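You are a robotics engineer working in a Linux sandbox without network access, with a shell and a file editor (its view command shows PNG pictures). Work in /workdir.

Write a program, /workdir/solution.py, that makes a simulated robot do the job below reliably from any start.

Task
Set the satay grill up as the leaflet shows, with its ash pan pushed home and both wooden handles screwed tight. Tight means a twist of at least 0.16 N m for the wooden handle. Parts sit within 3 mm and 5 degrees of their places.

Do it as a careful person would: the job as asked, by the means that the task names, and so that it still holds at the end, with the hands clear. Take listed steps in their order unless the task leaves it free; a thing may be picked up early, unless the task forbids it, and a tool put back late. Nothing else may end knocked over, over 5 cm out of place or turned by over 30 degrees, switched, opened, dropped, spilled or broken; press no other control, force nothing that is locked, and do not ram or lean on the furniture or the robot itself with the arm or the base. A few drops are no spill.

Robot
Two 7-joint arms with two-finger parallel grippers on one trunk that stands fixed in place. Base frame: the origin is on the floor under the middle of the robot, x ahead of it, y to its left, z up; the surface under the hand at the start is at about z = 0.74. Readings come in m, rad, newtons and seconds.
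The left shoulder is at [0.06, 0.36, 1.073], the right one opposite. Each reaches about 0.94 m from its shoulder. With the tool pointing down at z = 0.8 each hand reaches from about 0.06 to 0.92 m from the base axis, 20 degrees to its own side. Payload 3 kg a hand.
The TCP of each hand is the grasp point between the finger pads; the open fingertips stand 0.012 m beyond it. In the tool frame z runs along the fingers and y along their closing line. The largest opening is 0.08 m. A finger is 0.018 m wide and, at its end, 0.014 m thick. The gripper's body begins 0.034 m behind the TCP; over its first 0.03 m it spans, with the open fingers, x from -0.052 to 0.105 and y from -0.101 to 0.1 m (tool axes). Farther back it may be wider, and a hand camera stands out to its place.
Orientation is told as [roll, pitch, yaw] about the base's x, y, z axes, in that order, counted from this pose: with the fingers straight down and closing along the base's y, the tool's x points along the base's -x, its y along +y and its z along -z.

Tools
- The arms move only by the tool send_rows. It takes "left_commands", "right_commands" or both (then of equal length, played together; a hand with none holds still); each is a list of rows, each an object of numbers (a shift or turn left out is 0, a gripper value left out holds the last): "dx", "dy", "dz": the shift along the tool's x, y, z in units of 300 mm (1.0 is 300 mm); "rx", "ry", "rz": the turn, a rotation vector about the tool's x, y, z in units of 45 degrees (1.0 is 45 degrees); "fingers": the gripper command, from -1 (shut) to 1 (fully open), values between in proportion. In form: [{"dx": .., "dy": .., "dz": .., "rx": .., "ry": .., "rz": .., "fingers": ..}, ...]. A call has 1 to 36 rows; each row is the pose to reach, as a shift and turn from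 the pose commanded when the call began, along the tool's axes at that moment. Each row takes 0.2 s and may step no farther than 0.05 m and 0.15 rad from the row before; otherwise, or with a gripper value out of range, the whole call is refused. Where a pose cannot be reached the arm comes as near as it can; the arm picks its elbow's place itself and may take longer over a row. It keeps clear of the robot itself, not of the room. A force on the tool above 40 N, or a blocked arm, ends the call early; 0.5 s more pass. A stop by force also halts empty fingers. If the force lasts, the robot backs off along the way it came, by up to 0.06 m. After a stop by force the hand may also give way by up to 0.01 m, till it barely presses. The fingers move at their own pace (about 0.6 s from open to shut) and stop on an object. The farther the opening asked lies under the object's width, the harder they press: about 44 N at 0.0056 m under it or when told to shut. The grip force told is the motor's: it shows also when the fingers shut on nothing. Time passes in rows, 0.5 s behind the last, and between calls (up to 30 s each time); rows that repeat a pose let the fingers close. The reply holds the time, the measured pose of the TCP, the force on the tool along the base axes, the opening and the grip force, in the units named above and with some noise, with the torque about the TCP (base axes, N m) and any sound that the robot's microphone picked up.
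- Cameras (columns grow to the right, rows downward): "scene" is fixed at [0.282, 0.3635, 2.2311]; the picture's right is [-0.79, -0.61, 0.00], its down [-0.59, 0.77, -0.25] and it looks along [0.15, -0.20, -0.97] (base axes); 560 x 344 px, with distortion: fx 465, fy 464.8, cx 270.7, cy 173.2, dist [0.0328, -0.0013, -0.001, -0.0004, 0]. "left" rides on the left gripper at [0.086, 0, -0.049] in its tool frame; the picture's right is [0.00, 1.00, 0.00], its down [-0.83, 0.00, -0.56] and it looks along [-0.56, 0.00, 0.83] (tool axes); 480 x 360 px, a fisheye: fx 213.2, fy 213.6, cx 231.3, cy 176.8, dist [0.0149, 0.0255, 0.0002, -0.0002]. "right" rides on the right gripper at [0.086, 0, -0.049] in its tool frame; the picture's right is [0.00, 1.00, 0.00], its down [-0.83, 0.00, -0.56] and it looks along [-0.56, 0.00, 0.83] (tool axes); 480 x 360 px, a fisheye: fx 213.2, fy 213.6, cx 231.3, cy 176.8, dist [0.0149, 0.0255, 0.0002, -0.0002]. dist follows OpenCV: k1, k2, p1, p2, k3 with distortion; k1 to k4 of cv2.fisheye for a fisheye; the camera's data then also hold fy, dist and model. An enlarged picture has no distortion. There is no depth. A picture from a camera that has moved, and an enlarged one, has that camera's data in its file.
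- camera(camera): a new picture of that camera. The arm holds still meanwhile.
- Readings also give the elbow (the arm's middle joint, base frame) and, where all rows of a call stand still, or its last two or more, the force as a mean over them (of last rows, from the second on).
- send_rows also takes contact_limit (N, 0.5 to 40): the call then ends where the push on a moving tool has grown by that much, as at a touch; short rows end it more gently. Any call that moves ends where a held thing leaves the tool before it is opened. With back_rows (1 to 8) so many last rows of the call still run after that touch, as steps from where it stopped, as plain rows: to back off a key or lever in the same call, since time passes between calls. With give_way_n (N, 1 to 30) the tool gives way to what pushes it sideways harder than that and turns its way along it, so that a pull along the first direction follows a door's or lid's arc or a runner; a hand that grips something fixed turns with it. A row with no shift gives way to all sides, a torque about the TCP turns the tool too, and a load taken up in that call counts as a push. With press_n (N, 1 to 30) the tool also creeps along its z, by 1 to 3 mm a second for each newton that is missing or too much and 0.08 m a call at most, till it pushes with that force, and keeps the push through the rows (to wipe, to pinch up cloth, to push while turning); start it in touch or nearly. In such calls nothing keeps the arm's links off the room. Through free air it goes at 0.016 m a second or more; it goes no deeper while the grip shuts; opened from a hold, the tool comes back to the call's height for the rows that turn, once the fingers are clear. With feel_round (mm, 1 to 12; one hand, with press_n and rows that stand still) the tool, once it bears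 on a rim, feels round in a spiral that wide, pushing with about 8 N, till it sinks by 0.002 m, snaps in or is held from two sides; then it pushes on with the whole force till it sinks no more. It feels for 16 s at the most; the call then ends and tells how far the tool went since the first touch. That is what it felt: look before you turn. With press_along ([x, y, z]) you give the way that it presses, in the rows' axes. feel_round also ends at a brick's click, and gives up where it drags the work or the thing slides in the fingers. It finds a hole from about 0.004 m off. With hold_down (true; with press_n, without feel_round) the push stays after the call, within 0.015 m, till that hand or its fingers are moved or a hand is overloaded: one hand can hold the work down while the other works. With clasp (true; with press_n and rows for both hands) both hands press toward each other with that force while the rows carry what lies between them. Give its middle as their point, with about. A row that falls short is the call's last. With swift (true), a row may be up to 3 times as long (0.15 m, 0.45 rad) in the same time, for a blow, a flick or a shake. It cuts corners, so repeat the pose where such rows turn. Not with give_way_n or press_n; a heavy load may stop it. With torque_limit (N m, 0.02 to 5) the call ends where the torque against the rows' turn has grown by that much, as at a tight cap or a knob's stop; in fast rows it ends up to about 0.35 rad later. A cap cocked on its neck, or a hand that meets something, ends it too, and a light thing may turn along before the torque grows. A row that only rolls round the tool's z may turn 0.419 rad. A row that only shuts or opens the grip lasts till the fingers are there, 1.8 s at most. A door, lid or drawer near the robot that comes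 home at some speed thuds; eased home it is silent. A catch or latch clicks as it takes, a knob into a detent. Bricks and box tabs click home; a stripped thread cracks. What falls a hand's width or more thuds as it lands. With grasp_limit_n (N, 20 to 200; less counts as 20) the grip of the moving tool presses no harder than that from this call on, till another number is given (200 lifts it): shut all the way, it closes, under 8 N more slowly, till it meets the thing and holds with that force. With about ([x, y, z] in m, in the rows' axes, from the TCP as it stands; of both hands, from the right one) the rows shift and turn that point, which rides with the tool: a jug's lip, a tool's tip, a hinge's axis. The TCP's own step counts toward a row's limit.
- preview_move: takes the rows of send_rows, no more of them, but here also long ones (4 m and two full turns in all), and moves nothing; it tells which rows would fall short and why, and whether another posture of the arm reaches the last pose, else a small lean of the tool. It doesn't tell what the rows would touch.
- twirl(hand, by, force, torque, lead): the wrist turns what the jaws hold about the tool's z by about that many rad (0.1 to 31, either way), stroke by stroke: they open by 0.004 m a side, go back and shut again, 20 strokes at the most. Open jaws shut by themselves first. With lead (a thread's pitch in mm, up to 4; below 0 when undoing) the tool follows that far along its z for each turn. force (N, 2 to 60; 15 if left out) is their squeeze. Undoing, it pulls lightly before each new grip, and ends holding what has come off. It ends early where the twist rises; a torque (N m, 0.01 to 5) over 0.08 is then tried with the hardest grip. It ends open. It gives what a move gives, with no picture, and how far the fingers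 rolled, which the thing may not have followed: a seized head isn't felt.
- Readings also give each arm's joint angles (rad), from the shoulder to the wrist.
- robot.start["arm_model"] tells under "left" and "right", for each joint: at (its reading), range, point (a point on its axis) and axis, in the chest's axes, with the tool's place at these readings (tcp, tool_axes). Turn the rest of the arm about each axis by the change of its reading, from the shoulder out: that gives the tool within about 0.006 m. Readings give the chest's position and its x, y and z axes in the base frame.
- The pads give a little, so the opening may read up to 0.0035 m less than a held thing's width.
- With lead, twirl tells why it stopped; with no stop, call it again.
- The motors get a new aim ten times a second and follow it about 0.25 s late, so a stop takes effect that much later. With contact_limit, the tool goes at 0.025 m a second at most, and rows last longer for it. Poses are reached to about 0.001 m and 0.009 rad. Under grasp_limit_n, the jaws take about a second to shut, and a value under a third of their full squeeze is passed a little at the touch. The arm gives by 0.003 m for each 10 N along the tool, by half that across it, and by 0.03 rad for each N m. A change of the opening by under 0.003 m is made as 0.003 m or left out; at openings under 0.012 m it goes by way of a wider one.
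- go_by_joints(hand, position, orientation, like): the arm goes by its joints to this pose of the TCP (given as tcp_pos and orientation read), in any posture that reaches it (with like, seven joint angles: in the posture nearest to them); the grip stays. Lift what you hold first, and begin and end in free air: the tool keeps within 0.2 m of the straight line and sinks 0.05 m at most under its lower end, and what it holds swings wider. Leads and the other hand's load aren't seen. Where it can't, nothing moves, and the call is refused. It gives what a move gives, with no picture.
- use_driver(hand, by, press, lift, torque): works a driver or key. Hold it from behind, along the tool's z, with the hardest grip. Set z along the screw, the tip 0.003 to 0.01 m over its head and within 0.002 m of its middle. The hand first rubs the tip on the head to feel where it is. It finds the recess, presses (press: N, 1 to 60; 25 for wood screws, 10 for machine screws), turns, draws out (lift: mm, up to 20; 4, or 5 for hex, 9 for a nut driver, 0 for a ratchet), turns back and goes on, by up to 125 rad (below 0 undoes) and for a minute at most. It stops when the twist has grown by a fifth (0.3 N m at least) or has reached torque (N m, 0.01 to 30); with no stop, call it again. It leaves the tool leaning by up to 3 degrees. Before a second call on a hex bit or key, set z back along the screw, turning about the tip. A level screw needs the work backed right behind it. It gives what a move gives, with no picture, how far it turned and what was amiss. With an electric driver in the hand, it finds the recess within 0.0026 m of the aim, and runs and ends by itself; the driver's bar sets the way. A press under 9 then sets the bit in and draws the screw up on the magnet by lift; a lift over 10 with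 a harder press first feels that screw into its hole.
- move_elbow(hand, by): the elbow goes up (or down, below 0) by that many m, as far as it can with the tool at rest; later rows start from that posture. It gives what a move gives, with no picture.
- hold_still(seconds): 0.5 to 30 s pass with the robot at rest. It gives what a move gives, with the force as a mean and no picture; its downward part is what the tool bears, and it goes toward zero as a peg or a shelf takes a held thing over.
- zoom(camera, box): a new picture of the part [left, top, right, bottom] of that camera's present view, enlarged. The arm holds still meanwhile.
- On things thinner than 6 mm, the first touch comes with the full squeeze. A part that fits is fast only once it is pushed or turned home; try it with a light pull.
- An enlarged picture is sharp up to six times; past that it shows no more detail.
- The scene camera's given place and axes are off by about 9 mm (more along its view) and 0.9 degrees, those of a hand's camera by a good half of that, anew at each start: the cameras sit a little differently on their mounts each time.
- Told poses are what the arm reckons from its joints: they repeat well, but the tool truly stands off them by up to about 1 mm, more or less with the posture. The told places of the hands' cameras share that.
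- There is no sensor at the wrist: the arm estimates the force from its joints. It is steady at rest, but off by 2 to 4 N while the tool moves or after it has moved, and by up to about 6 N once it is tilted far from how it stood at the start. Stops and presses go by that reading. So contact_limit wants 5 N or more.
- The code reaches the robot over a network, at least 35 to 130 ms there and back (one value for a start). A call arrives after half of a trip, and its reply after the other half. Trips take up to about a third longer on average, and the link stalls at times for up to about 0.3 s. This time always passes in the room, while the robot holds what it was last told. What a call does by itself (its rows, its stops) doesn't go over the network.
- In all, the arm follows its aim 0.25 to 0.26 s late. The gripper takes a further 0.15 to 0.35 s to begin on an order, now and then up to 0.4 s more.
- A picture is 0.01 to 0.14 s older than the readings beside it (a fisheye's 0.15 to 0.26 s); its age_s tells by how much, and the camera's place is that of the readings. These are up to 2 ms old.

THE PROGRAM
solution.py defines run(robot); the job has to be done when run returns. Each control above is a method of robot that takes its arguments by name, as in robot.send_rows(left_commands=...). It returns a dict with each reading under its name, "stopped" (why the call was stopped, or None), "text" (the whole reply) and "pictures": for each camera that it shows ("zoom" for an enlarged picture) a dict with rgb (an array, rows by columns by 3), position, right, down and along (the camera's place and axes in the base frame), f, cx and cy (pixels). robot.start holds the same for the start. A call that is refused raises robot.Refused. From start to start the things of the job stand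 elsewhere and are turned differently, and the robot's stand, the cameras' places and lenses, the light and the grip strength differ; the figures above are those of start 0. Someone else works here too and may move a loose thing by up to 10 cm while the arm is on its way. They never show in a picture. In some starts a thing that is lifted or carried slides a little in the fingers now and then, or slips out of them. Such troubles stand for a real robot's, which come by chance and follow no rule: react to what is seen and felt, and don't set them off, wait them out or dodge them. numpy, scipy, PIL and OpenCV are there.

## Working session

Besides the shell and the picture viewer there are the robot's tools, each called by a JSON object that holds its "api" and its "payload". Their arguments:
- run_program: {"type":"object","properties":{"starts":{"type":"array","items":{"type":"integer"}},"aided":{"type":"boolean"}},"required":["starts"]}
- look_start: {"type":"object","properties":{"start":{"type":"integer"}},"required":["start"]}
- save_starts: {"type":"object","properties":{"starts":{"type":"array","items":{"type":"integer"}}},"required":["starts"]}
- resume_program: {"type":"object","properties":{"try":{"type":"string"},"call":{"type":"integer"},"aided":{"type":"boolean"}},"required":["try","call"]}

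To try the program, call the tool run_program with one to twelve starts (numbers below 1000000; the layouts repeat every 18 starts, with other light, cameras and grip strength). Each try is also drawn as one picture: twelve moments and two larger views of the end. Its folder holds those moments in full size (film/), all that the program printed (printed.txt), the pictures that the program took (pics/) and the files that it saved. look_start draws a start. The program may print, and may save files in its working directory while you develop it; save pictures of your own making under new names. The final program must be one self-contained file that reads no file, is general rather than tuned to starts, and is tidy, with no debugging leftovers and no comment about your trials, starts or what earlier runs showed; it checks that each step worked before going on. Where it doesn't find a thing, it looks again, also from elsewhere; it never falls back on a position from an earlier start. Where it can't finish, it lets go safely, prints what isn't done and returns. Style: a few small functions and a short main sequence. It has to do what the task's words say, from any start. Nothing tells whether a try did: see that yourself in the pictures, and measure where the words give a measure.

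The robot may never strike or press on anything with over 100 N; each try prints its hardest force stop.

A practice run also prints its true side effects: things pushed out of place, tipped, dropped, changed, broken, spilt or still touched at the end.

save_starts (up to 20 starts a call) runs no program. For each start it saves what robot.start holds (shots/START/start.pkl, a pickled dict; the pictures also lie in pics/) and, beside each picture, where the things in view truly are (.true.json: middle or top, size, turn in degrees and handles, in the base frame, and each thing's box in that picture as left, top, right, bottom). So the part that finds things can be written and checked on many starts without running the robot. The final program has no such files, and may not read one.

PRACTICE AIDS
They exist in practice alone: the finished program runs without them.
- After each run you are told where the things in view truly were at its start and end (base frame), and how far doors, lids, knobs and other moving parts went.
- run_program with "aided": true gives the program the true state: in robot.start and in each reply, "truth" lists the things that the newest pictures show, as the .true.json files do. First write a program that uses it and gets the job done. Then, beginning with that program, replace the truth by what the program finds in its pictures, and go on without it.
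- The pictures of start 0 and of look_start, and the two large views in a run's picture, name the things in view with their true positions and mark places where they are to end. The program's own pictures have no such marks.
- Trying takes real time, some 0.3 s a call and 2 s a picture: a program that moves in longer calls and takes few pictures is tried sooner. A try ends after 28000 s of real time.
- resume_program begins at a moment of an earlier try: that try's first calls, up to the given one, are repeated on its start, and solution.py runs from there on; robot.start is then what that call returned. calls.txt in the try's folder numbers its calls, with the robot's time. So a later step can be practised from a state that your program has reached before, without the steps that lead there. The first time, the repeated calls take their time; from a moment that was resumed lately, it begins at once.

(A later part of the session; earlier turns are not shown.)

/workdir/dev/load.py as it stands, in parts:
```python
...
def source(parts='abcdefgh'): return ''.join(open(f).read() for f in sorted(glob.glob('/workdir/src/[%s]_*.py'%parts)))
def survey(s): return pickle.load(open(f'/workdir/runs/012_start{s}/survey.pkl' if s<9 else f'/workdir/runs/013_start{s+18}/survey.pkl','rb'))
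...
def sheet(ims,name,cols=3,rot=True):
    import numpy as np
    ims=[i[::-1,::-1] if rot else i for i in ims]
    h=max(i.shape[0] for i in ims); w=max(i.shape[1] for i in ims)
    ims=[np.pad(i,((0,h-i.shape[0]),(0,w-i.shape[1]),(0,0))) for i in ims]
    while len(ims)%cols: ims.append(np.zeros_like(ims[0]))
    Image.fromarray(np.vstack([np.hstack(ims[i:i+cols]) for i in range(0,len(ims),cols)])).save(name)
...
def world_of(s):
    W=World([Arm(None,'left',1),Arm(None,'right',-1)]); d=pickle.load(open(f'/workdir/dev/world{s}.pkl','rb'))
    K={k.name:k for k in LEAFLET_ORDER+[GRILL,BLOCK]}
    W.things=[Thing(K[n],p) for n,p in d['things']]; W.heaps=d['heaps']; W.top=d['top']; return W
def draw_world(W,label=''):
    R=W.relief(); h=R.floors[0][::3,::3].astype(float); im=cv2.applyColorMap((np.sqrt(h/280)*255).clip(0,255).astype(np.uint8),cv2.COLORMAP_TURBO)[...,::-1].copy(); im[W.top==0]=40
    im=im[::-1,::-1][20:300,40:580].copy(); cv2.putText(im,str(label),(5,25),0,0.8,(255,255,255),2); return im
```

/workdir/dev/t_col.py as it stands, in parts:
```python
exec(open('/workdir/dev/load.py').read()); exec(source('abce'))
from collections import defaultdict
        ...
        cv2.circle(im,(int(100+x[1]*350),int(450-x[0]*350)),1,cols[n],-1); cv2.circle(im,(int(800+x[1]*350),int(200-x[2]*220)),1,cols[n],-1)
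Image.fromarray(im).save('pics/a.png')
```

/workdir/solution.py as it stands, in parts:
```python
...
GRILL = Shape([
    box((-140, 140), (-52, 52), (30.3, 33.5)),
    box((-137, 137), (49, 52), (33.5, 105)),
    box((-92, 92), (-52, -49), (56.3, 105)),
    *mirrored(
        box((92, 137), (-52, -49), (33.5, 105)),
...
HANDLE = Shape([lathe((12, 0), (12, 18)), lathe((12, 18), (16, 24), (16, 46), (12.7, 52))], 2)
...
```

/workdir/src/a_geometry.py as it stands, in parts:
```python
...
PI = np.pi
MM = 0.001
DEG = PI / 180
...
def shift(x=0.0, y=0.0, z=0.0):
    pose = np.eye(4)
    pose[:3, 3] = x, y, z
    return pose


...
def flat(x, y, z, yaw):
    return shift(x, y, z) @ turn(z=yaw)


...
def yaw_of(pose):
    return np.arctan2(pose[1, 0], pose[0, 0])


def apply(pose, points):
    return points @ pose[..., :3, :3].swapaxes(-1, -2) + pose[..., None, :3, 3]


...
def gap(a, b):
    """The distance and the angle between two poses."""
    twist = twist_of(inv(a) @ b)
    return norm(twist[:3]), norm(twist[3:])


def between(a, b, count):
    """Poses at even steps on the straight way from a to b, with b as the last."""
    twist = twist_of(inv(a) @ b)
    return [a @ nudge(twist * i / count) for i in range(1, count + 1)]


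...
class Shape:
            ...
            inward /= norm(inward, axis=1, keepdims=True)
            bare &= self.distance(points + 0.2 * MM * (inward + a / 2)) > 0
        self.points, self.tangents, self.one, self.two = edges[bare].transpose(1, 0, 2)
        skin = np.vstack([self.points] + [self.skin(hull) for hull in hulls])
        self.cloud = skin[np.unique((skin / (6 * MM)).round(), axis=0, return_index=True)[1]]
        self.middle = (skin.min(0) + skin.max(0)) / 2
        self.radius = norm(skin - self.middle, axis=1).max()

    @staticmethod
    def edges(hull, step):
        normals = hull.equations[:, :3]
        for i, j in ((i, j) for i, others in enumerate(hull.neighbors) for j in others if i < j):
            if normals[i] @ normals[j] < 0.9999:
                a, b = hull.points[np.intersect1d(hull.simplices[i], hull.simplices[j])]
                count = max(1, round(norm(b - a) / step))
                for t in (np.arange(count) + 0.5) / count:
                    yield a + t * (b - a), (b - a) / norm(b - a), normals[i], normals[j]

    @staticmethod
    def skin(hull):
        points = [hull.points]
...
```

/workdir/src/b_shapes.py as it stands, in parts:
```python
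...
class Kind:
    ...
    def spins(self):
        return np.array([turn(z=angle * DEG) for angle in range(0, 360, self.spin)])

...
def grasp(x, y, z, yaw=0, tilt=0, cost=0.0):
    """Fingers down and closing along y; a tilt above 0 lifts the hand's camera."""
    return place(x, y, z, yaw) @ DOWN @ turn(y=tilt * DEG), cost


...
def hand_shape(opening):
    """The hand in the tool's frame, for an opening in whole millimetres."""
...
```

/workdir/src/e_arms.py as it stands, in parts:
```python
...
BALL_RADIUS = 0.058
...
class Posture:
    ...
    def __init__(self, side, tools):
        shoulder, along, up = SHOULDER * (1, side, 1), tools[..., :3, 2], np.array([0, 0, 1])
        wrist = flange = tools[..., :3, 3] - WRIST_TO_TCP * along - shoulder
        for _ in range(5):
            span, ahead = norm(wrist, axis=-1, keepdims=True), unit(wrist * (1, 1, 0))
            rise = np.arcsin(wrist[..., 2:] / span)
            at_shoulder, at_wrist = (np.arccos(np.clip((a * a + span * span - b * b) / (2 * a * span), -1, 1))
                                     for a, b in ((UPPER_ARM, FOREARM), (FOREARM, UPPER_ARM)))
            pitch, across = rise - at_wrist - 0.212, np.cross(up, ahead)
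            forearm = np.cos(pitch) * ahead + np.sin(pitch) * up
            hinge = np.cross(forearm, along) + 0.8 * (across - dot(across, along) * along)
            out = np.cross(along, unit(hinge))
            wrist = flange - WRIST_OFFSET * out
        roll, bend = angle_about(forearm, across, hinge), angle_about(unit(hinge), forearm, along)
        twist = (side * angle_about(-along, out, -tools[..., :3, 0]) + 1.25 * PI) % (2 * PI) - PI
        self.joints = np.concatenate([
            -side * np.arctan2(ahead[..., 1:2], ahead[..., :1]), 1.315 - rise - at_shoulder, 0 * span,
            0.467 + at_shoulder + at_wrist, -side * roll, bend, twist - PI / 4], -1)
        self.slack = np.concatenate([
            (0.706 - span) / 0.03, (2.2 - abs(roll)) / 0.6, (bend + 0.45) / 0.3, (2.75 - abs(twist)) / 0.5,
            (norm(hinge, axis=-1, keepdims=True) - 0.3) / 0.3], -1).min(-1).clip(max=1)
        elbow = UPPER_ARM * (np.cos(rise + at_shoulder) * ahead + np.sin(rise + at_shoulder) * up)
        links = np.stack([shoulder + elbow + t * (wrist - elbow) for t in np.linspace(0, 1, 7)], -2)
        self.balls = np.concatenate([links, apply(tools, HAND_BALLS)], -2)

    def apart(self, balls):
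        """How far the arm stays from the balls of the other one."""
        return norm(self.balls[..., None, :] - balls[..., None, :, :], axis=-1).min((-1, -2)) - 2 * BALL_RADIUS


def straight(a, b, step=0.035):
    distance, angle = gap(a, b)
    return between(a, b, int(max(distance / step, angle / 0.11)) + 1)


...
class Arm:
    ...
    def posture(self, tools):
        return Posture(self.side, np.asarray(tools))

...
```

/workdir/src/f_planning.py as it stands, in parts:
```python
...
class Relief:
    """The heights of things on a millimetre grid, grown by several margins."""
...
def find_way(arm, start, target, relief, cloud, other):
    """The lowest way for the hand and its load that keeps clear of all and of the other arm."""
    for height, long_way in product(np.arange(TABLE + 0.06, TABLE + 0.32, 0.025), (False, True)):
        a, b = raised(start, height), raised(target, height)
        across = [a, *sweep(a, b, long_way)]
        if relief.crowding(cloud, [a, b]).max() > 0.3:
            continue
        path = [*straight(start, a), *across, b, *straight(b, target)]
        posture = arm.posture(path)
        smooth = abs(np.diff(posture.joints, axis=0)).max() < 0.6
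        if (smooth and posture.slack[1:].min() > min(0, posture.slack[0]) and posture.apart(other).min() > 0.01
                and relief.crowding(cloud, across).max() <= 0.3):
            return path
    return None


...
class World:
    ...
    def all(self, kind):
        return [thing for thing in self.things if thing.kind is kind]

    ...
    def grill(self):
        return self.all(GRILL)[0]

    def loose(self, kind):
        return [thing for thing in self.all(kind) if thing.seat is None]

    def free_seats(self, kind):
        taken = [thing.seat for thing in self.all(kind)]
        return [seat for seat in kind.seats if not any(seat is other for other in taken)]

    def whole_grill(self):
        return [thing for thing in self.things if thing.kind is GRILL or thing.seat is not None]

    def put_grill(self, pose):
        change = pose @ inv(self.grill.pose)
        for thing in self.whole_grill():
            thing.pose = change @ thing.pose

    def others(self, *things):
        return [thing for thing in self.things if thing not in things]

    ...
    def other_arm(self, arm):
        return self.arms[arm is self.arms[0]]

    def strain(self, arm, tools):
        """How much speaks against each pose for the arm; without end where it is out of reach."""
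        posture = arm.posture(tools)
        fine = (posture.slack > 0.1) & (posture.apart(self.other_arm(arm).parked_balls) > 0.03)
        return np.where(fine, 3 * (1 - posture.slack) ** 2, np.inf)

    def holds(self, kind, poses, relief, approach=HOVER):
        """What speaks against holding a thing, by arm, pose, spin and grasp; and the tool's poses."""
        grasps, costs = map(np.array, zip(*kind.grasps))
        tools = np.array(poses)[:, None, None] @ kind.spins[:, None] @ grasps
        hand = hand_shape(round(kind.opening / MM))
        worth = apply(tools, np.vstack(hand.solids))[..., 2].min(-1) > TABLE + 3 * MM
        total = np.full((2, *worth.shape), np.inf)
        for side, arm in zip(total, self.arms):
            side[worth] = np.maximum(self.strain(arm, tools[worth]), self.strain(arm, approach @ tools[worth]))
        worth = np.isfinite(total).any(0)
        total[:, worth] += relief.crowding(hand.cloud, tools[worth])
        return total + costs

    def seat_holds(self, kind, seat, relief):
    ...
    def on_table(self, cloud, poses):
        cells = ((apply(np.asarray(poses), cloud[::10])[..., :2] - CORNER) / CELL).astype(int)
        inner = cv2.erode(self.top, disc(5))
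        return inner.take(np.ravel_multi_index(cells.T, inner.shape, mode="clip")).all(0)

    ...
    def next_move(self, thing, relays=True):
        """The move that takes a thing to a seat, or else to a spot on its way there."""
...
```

```bash
cd /workdir && python - <<'E'
p='src/f_planning.py'; s=open(p).read()
s=s.replace('''        return np.where(fine, 3 * (1 - posture.slack) ** 2, np.inf)''','''        return np.where(fine, 3 * (1 - posture.slack) ** 2 + posture.span ** 2, np.inf)''')
s+='''

# ---------------------------------------------------------------- planning to carry the grill

WALL_GRIPS = np.array([[grasp(side * x, side * y, 100, yaw + flip)[0] for flip in (0, 180)]
                       for x, y, yaw in [(138.5, 0, 90), (90, 50.5, 0), (90, -50.5, 0), (70, 50.5, 0), (70, -50.5, 0)]
                       for side in (1, -1)])
WORK_POINTS = [[(-197, 0), (-25, 55), (71, 0), (138, -88)], [(197, 0), (25, 30), (138, -88)]]


@dataclass
class Carry:
    """Both hands take the grill by opposite walls and carry it through these poses."""
    grips: list
    path: list


def plan_carry(world, start, end, relief):
    """The easiest carry between two poses, if there is one."""
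    steps = [start, *straight(start, end, 0.012, 0.05)]
    cloud = np.vstack([apply(inv(world.grill.pose) @ thing.pose, thing.kind.shape.cloud) for thing in world.whole_grill()])
    lifts = (shift(z=lift) @ steps for lift in (0.015, 0.035, 0.06))
    path = next((path for path in lifts if relief.crowding(cloud, path[1:-1], 4 * MM).max(initial=0) <= 1), None)
    if path is None:
        return None
    hand, own = hand_shape(14).cloud, Relief(world.whole_grill(), 0 * world.heaps)
    crowding = sum(heights.crowding(hand, pose @ WALL_GRIPS.reshape(-1, 4, 4))
                   for heights, pose in ((own, world.grill.pose), (relief, start), (relief, end))).reshape(-1, 2)
    left, right = postures = [arm.posture(path[::2] @ WALL_GRIPS[:, :, None]) for arm in world.arms]
    costs = [np.where((p.slack.min(-1) > 0.1) & (abs(np.diff(p.joints, axis=-2)).max((-1, -2)) < 0.6),
                      3 * (1 - p.slack.min(-1)) ** 2 + crowding, np.inf) for p in postures]
    best = np.inf, None
    for wall, a, b in product(range(len(WALL_GRIPS)), (0, 1), (0, 1)):
        room = apart(left.balls[wall, a], right.balls[wall ^ 1, b]).min()
        cost = costs[0][wall, a] + costs[1][wall ^ 1, b] + 30 * max(0, 0.06 - room)
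        if room > 0.015 and cost < best[0]:
            best = cost, Carry([WALL_GRIPS[wall, a], WALL_GRIPS[wall ^ 1, b]], [*path, end])
    return best[1]


def free_grill_poses(world, yaws, relief):
    poses = np.array([flat(x, y, TABLE, yaw) for x in np.arange(0.54, 0.8, 0.015)
                      for y in np.arange(-0.08, 0.24, 0.02) for yaw in yaws])
    poses = poses[world.on_table(GRILL.shape.cloud[GRILL.shape.cloud[:, 2] < 0.03], poses)]
    return poses[relief.crowding(GRILL.shape.cloud, poses, 4 * MM) <= 1]


def awkwardness(world, poses):
    """For each pose of the grill: how hard it is to work on it, and to pick up what lies near."""
    total = np.zeros(len(poses))
    for arm, points in zip(world.arms, WORK_POINTS):
        tools = poses[:, None] @ np.array([grasp(x, y, 120, 90)[0] for x, y in points])
        total += world.strain(arm, tools).clip(max=6).sum(1)
    alone = Relief(world.whole_grill(), 0 * world.heaps)
    into = world.grill.pose @ inv(poses)
    for rank, kind in enumerate(LEAFLET_ORDER):
        later = Relief([thing for other in LEAFLET_ORDER[rank + 1:] for thing in world.loose(other)], world.heaps)
        hand = hand_shape(round(kind.opening / MM)).cloud
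        for thing in world.loose(kind):
            costs = world.holds(kind, [thing.pose], later).min(0).ravel()
            tools = world.tools(kind, [thing.pose]).reshape(-1, 4, 4)
            cost = np.full(len(poses), 15.0)
            for i in np.argsort(costs):
                open_ = cost > costs[i]
                low = hand[apply(tools[i], hand)[:, 2] < TABLE + 0.15][::3]
                cost[open_] = np.minimum(cost[open_], costs[i] + alone.crowding(low, into[open_] @ tools[i]))
            total += cost + 15 * (alone.crowding(kind.shape.cloud[::3], into @ thing.pose, 4 * MM) > 1)
    return total


def plan_grill(world):
    """The carries that bring the grill to where it is easy to work on; none if it stands well."""
    here, relief = world.grill.pose, world.relief(*world.whole_grill())
    facing = -PI / 2
    poses = np.array([here, *free_grill_poses(world, facing + DEG * np.array([-10, 0, 10]), relief)])
    away = norm(poses[:, :2, 3] - here[:2, 3], axis=1)
    costs = awkwardness(world, poses) + 10 * away + 3 * (away > 0)
    costs[0] += 100 * (np.cos(yaw_of(here) - facing) < 0.8)
    for i in np.argsort(costs)[:25]:
        if i == 0:
            return []
        end = poses[i]
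        if gap(here, end)[1] < 100 * DEG:
            carries = [plan_carry(world, here, end, relief)]
            if all(carries):
                return carries
            continue
        halfway = free_grill_poses(world, (0, PI), relief)
        for middle in sorted(halfway, key=lambda pose: norm(pose[:2, 3] - (0.6, 0.05)))[:40]:
            first = plan_carry(world, here, middle, relief)
            if first and (second := plan_carry(world, middle, end, relief)):
                return [first, second]
    return None
'''
s=s.replace('''        grasps, costs = map(np.array, zip(*kind.grasps))
        tools = np.array(poses)[:, None, None] @ kind.spins[:, None] @ grasps
''','''        tools = self.tools(kind, poses)
''').replace("        return total + costs\n","        return total + [cost for _, cost in kind.grasps]\n")
s=s.replace('''    def holds(self''','''    @staticmethod
    def tools(kind, poses):
        return np.array(poses)[:, None, None] @ kind.spins[:, None] @ [hold for hold, _ in kind.grasps]

    def holds(self''').replace("by arm, pose, spin and grasp; and the tool's poses.","by arm, pose, spin and grasp.")
s=s.replace("posture.apart(self.other_arm(arm).parked_balls)","apart(posture.balls, self.other_arm(arm).parked_balls)").replace("posture.apart(other)","apart(posture.balls, other)")
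open(p,'w').write(s)
p='src/e_arms.py'; s=open(p).read()
s=s.replace('''    def apart(self, balls):
        """How far the arm stays from the balls of the other one."""
        return norm(self.balls[..., None, :] - balls[..., None, :, :], axis=-1).min((-1, -2)) - 2 * BALL_RADIUS
''','''
def apart(balls, others):
    """How far one arm stays from the other."""
    return norm(balls[..., None, :] - others[..., None, :, :], axis=-1).min((-1, -2)) - 2 * BALL_RADIUS
''')
s=s.replace("        self.balls = np","        self.span = span[..., 0]\n        self.balls = np")
s=s.replace('''def straight(a, b, step=0.035):
    distance, angle = gap(a, b)
    return between(a, b, int(max(distance / step, angle / 0.11)) + 1)''','''def straight(a, b, step=0.035, swing=0.11):
    distance, angle = gap(a, b)
    return between(a, b, int(max(distance / step, angle / swing)) + 1)''')
open(p,'w').write(s)
E
cat > /tmp/t8.py <<'E'
exec(open('/workdir/dev/load.py').read()); exec(source('abcdef'))
ims=[]
fm=lambda P:'(%.3f %.3f %.0f)'%(P[0,3],P[1,3],yaw_of(P)/DEG)
for s in map(int,sys.argv[1:]):
    W=world_of(s); out=[fm(W.grill.pose)]; t0=time.time()
    C=plan_grill(W)
    if C is None: out.append('NO CARRY')
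    for c in C or []:
        out.append('carry %s %s lift %.0f'%(fm(c.path[-1]),(c.grips[0][:2,3]*1000).round(),(c.path[0][2,3]-TABLE)*1000)); W.put_grill(c.path[-1])
    out.append('%ds'%(time.time()-t0)); ims.append(draw_world(W,s))
    if abs(yaw_of(W.grill.pose)+PI/2)>1: print(s,out); continue
    for kind in LEAFLET_ORDER:
        for n in range(6):
            if not W.loose(kind): break
            c,m,t=min([(*W.next_move(t),t) for t in W.loose(kind)],key=lambda x:x[0])
            if m is None:
                out.append(kind.name.split()[-1]+' FAIL'); t.seat=W.free_seats(kind)[0]; t.pose=W.grill.pose@t.seat; continue
            g=[i for i,x in enumerate(kind.grasps) if x[0] is m.grasp][0]
            out.append('%s %s%d %.1f%s'%(kind.name.split()[-1],m.arm.name[0],g,c,'' if m.seat is not None else '->%s'%m.end[:3,3].round(2)))
            t.pose,t.seat=m.end,m.seat
    print(s,' | '.join(out),round(time.time()-t0),flush=True)
sheet(ims,'pics/w%s.png'%sys.argv[1],3,False)
E
export OMP_NUM_THREADS=1 OPENBLAS_NUM_THREADS=1; timeout 500 python /tmp/t8.py 0 1 2 3 4 5 6 7 8 > /tmp/o1 2>&1 & timeout 500 python /tmp/t8.py 9 10 11 12 13 14 15 16 17 > /tmp/o2 2>&1; wait; cat /tmp/o1 /tmp/o2
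```

```text
0 (0.715 0.101 -90) | carry (0.705 0.060 -100) [-90.  50.] lift 15 | 1s | handle r4 8.8->[ 0.5  -0.35  0.74] | handle r0 0.4 | handle r2 14.0->[ 0.57 -0.31  0.76] | handle l4 7.7->[ 0.5  -0.15  0.74] | handle l0 0.7 | pan r1 3.6 | grate l0 0.7 | log l4 3.8 | log l4 3.6 | bar r1 7.1 | bar FAIL | shield l7 1.7 | pot r1 1.8 | lid r0 1.4 6
1 (0.703 0.057 -91) | carry (0.705 0.020 -80) [-90.  50.] lift 15 | 1s | handle l5 8.8->[ 0.64 -0.13  0.8 ] | handle r0 1.0 | handle r1 13.1->[ 0.48 -0.1   0.76] | handle l4 6.9->[0.45 0.45 0.74] | handle l0 0.4 | pan r1 3.5 | grate l0 1.3 | log l4 3.5 | log r4 3.9 | bar r10 4.3 | bar r1 6.1 | shield l7 2.1 | pot r1 1.5 | lid r0 1.4 6
2 (0.822 0.159 -96) | 1s | handle r3 10.1->[0.72 0.03 0.8 ] | handle l0 2.6 | handle FAIL | pan l0 3.7 | grate l0 2.9 | log l4 5.7 | log FAIL | bar r7 9.7->[0.5  0.05 0.74] | bar l7 3.7 | bar FAIL | shield FAIL | pot l1 1.7 | lid r0 1.8 8
3 (0.732 0.015 -89) | carry (0.690 0.040 -100) [-138.    0.] lift 15 | 1s | handle r6 8.3->[ 0.58 -0.08  0.8 ] | handle r0 0.8 | handle FAIL | pan r1 3.5 | grate l0 0.6 | log l4 3.4 | log l4 3.6 | bar r7 3.6 | bar r7 3.8 | shield l7 1.8 | pot r1 1.4 | lid r0 1.4 3
4 (0.776 0.129 -87) | carry (0.750 0.160 -100) [-90.  50.] lift 15 | 1s | handle l4 8.3->[0.5  0.5  0.74] | handle l0 0.6 | handle r5 8.8->[0.64 0.04 0.8 ] | handle l0 1.1 | pan r1 4.0 | grate l0 0.7 | log l4 3.5 | log l4 3.6 | bar l4 4.4 | bar l3 7.2 | shield l7 2.3 | pot l1 1.6 | lid r0 1.6 4
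5 (0.820 0.041 -97) | 1s | handle r5 8.6->[ 0.72 -0.09  0.8 ] | handle r0 1.1 | handle FAIL | pan l0 3.8 | grate l1 3.8 | log FAIL | log FAIL | bar r3 8.5 | bar FAIL | shield FAIL | pot r1 1.6 | lid r0 1.7 7
6 (0.710 0.046 -95) | 1s | handle r4 6.9->[ 0.45 -0.35  0.74] | handle r0 0.4 | handle r6 8.7->[ 0.61 -0.08  0.8 ] | handle l0 1.0 | pan l1 3.5 | grate l0 0.6 | log l4 3.8 | log l4 3.5 | bar r7 3.7 | bar l4 5.7 | shield l7 2.1 | pot r1 1.5 | lid r0 1.4 5
7 (0.716 0.123 89) | carry (0.600 0.040 180) [ 90. -50.] lift 35 | carry (0.690 0.100 -100) [-90. -50.] lift 35 | 1s | handle r6 8.6->[ 0.58 -0.02  0.8 ] | handle r0 0.9 | handle r4 8.3->[ 0.58 -0.02  0.8 ] | handle l0 0.9 | pan r1 3.6 | grate l0 0.6 | log l4 3.5 | log l1 5.2 | bar r4 5.3 | bar r1 9.2 | shield l7 1.7 | pot l1 1.6 | lid r0 1.5 5
8 ['(0.701 0.167 87)', 'NO CARRY', '34s']
9 (0.662 0.060 -98) | 1s | handle r5 8.2->[ 0.56 -0.06  0.8 ] | handle r0 0.8 | handle r4 10.2->[ 0.4  -0.3   0.74] | handle l0 0.7 | pan r1 3.4 | grate l0 0.7 | log l4 3.8 | log l4 3.5 | bar r7 3.6 | bar r7 3.9 | shield l7 1.5 | pot r1 1.3 | lid r0 1.4 6
10 ['(0.820 0.039 83)', 'NO CARRY', '10s']
11 (0.760 0.108 86) | carry (0.630 0.040 180) [ 90. -50.] lift 35 | carry (0.735 0.080 -100) [-90. -50.] lift 35 | 23s | handle r4 8.0->[ 0.55 -0.3   0.74] | handle r0 0.5 | handle FAIL | pan r1 3.7 | grate l0 0.7 | log l4 3.8 | log l4 3.6 | bar r1 7.2 | bar l1 9.7 | shield l7 3.6 | pot r0 2.5 | lid r0 1.6 25
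12 (0.706 0.174 -91) | carry (0.660 0.120 -100) [-90.  50.] lift 15 | 1s | handle r4 6.9->[ 0.45 -0.35  0.74] | handle r0 0.4 | handle r4 7.5->[ 0.45 -0.2   0.74] | handle l0 0.7 | pan r1 3.6 | grate l0 0.5 | log l4 3.4 | log l4 3.5 | bar r7 3.7 | bar r4 4.7 | shield l7 1.6 | pot r1 1.8 | lid r0 1.5 4
13 (0.740 0.110 -96) | carry (0.675 0.080 -100) [-90.  50.] lift 15 | 1s | handle r4 7.0->[ 0.5  -0.4   0.74] | handle r0 0.4 | handle l4 7.3->[0.5  0.5  0.74] | handle l0 0.5 | pan r1 3.6 | grate l0 0.6 | log l4 3.5 | log l4 3.6 | bar r4 4.4 | bar r4 5.3 | shield l7 1.7 | pot r0 2.4 | lid r0 1.5 4
14 (0.707 0.027 -92) | 0s | handle r4 6.8->[ 0.45 -0.4   0.74] | handle r0 0.4 | handle r2 10.2->[ 0.61 -0.11  0.8 ] | handle l0 1.0 | pan r1 3.5 | grate l0 0.6 | log l4 3.5 | log l4 3.6 | bar r7 3.6 | bar r4 4.3 | shield l4 2.7 | pot r1 1.4 | lid r0 1.4 5
15 (0.744 0.101 -88) | carry (0.690 0.080 -100) [-90.  50.] lift 15 | 1s | handle r4 7.2->[ 0.55 -0.25  0.74] | handle r0 0.5 | handle l4 8.0->[0.5  0.5  0.74] | handle l0 0.5 | pan r1 3.6 | grate l0 0.6 | log l4 4.5 | log l4 3.9 | bar r7 3.7 | bar r4 4.7 | shield l7 1.8 | pot r1 1.4 | lid r0 1.5 5
16 (0.666 0.051 -90) | carry (0.630 0.040 -90) [-90. -50.] lift 15 | 1s | handle r6 8.6->[ 0.54 -0.1   0.8 ] | handle r0 0.8 | handle r1 15.1->[ 0.45 -0.37  0.76] | handle r4 7.0->[ 0.45 -0.15  0.74] | handle l0 0.6 | pan l0 3.3 | grate l0 0.7 | log l4 3.4 | log l0 11.6->[0.45 0.15 0.74] | log l4 3.5 | bar r4 4.4 | bar r4 7.2 | shield l7 1.7 | pot r1 1.5 | lid r0 1.3 8
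17 (0.615 0.200 -90) | carry (0.540 0.160 -90) [-90.  50.] lift 15 | 0s | handle r6 8.2->[0.45 0.02 0.8 ] | handle l0 0.6 | handle l6 8.7->[0.45 0.02 0.8 ] | handle r0 0.8 | pan r1 3.5 | grate l0 0.3 | log l7 7.6 | log l1 4.7 | bar r7 3.4 | bar r0 8.8 | shield l7 1.4 | pot r1 1.6 | lid r0 1.4 6
```

```bash
cd /workdir && cat > /tmp/t9.py <<'E'
exec(open('/workdir/dev/load.py').read()); exec(source('abcdef'))
np.set_printoptions(suppress=True,linewidth=200,precision=1)
ims=[]
for s in (0,1,3,8,11,2):
    W=world_of(s); ims.append(cv2.resize(draw_world(W,s),None,fx=1.7,fy=1.7,interpolation=cv2.INTER_NEAREST))
    if s in(3,11,1):
      for t in W.loose(HANDLE):
        print(s,t.middle*100)
        for name,R in (('all',W.relief(t)),('heaps',Relief([],W.heaps)),('things',Relief(W.others(t),0*W.heaps)),('none',Relief([],0*W.heaps))):
            print('   ',name,W.holds(HANDLE,[t.pose],R).min(2)[:,0].tolist().__repr__().replace('inf','-')[:0],W.holds(HANDLE,[t.pose],R).min(2)[:,0].ravel())
sheet(ims,'pics/a.png',2,False)
E
python /tmp/t9.py
```

```text
1 [ 75.8 -42.7  75.6]
    all  [inf inf inf inf inf inf inf inf 0.8 2.  inf inf inf inf]
    heaps  [inf inf inf inf inf inf inf inf 0.8 2.  inf inf inf inf]
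    things  [inf inf inf inf inf inf inf inf 0.8 1.  inf inf 2.3 2.7]
    none  [inf inf inf inf inf inf inf inf 0.8 1.  inf inf 2.3 2.7]
1 [ 52.1 -13.3  75.6]
    all  [inf inf inf inf inf inf inf inf inf inf inf inf inf inf]
    heaps  [inf 1.3 1.3 1.5 0.6 0.7 0.8 inf 0.6 0.6 0.5 inf 1.2 0.6]
    things  [inf inf inf inf inf inf inf inf inf inf inf inf inf inf]
    none  [inf 1.3 1.3 1.5 0.6 0.7 0.8 inf 0.6 0.6 0.5 inf 1.2 0.6]
3 [ 77.  -26.5  75.6]
    all  [inf inf inf inf inf inf inf inf inf inf inf inf inf inf]
    heaps  [inf inf inf inf inf inf inf inf inf inf inf inf inf inf]
    things  [inf inf inf inf inf inf inf inf inf 1.8 1.8 1.8 1.1 1.2]
    none  [inf inf inf inf inf inf inf inf 0.9 0.8 0.8 0.8 0.8 0.9]
3 [ 44.2 -37.5  75.6]
    all  [inf inf inf inf inf inf inf inf 0.6 2.5 inf inf 2.5 0.5]
    heaps  [inf inf inf inf inf inf inf inf 0.6 2.5 inf inf 2.5 0.5]
    things  [inf inf inf inf inf inf inf inf 0.6 2.5 inf inf 2.5 0.5]
    none  [inf inf inf inf inf inf inf inf 0.6 2.5 inf inf 2.5 0.5]
11 [ 78.  -31.6  75.6]
    all  [inf inf inf inf inf inf inf inf 0.9 0.7 0.6 1.6 0.7 0.9]
    heaps  [inf inf inf inf inf inf inf inf 0.9 0.7 0.6 0.6 0.7 0.9]
    things  [inf inf inf inf inf inf inf inf 0.9 0.7 0.6 1.6 0.7 0.9]
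    none  [inf inf inf inf inf inf inf inf 0.9 0.7 0.6 0.6 0.7 0.9]
11 [ 86.6 -15.8  75.6]
    all  [inf inf inf inf inf inf inf inf inf inf inf inf inf inf]
    heaps  [inf inf inf inf inf inf inf inf inf inf inf inf inf inf]
    things  [inf inf inf inf inf inf inf inf inf inf inf inf inf inf]
    none  [inf inf inf inf inf inf inf inf inf inf inf inf inf inf]
```

View /workdir/pics/a.png

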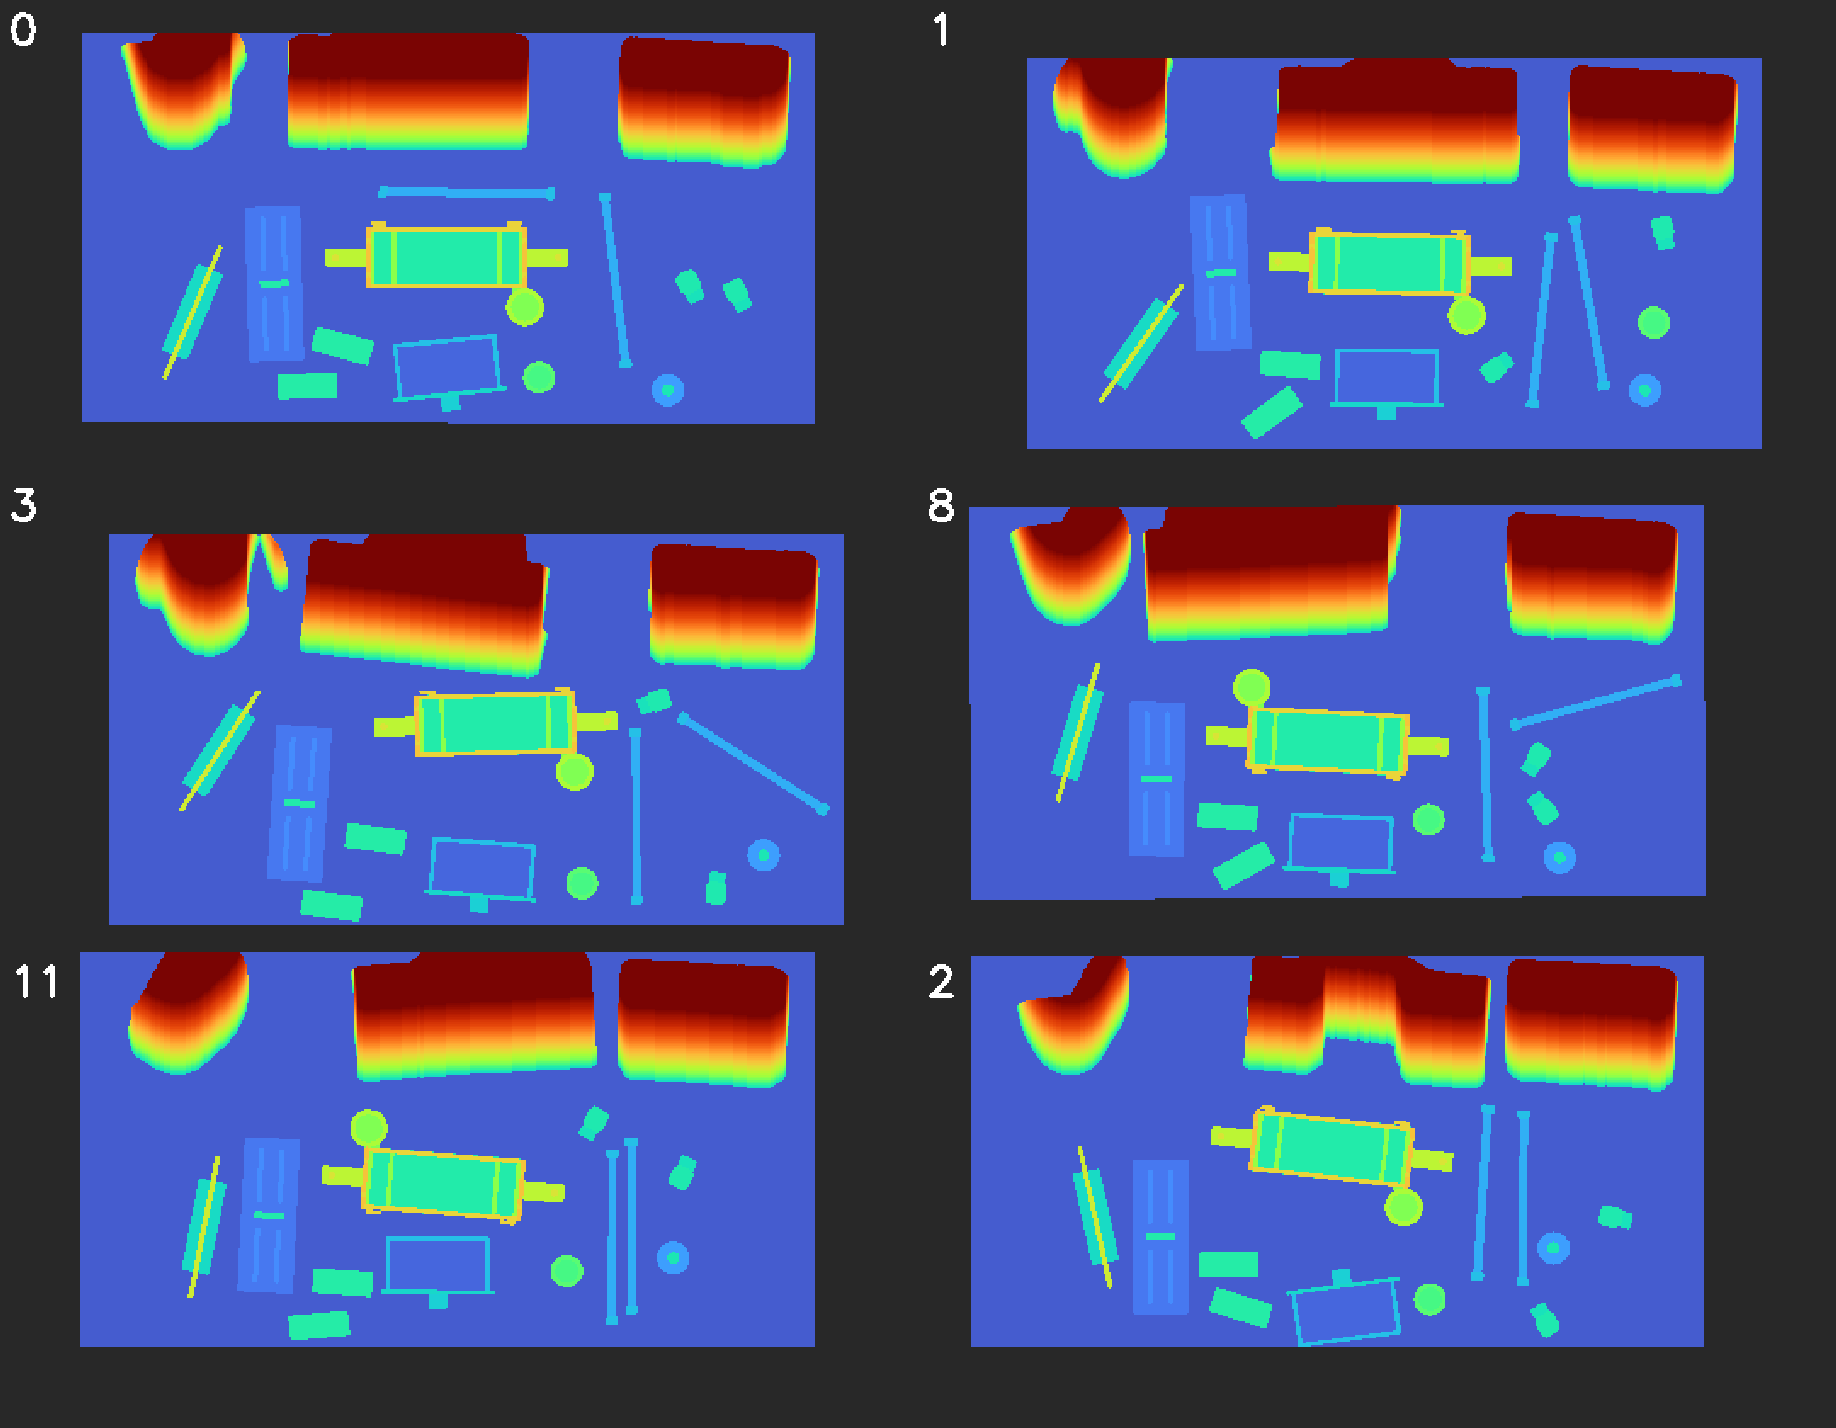

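```bash
cd /workdir && python - <<'E'
import sys; sys.path.insert(0,'/workdir')
exec(open('/workdir/dev/load.py').read())
seen={}
for s in range(18):
    for v in survey(s):
        for t in v.get('truth') or []: seen.setdefault(t['name'],t)
for n,t in seen.items(): print(n,t['size'],t['foot_top_z'])
E
```

```text
satay grill [0.424, 0.18, 0.117] [0.74, 0.857]
ash pan [0.196, 0.123, 0.024] [0.74, 0.764]
fire grate [0.268, 0.093, 0.034] [0.74, 0.774]
charcoal log [0.1, 0.039, 0.034] [0.74, 0.774]
skewer bar [0.306, 0.018, 0.018] [0.74, 0.758]
wind shield [0.25, 0.004, 0.08] [0.748, 0.828]
basting pot [0.052, 0.052, 0.048] [0.74, 0.788]
basting pot lid [0.053, 0.053, 0.03] [0.74, 0.77]
wooden handle [0.032, 0.032, 0.053] [0.74, 0.772]
slotted block [0.044, 0.16, 0.026] [0.74, 0.766]
marinade basin [0.2, 0.2, 0.081] [0.74, 0.821]
grill leaflet [0.42, 0.193, 0.265] [0.74, 1.005]
satay tray [0.3, 0.2, 0.022] [0.74, 0.762]
porch pot [0.264, 0.2, 0.11] [0.74, 0.85]
```

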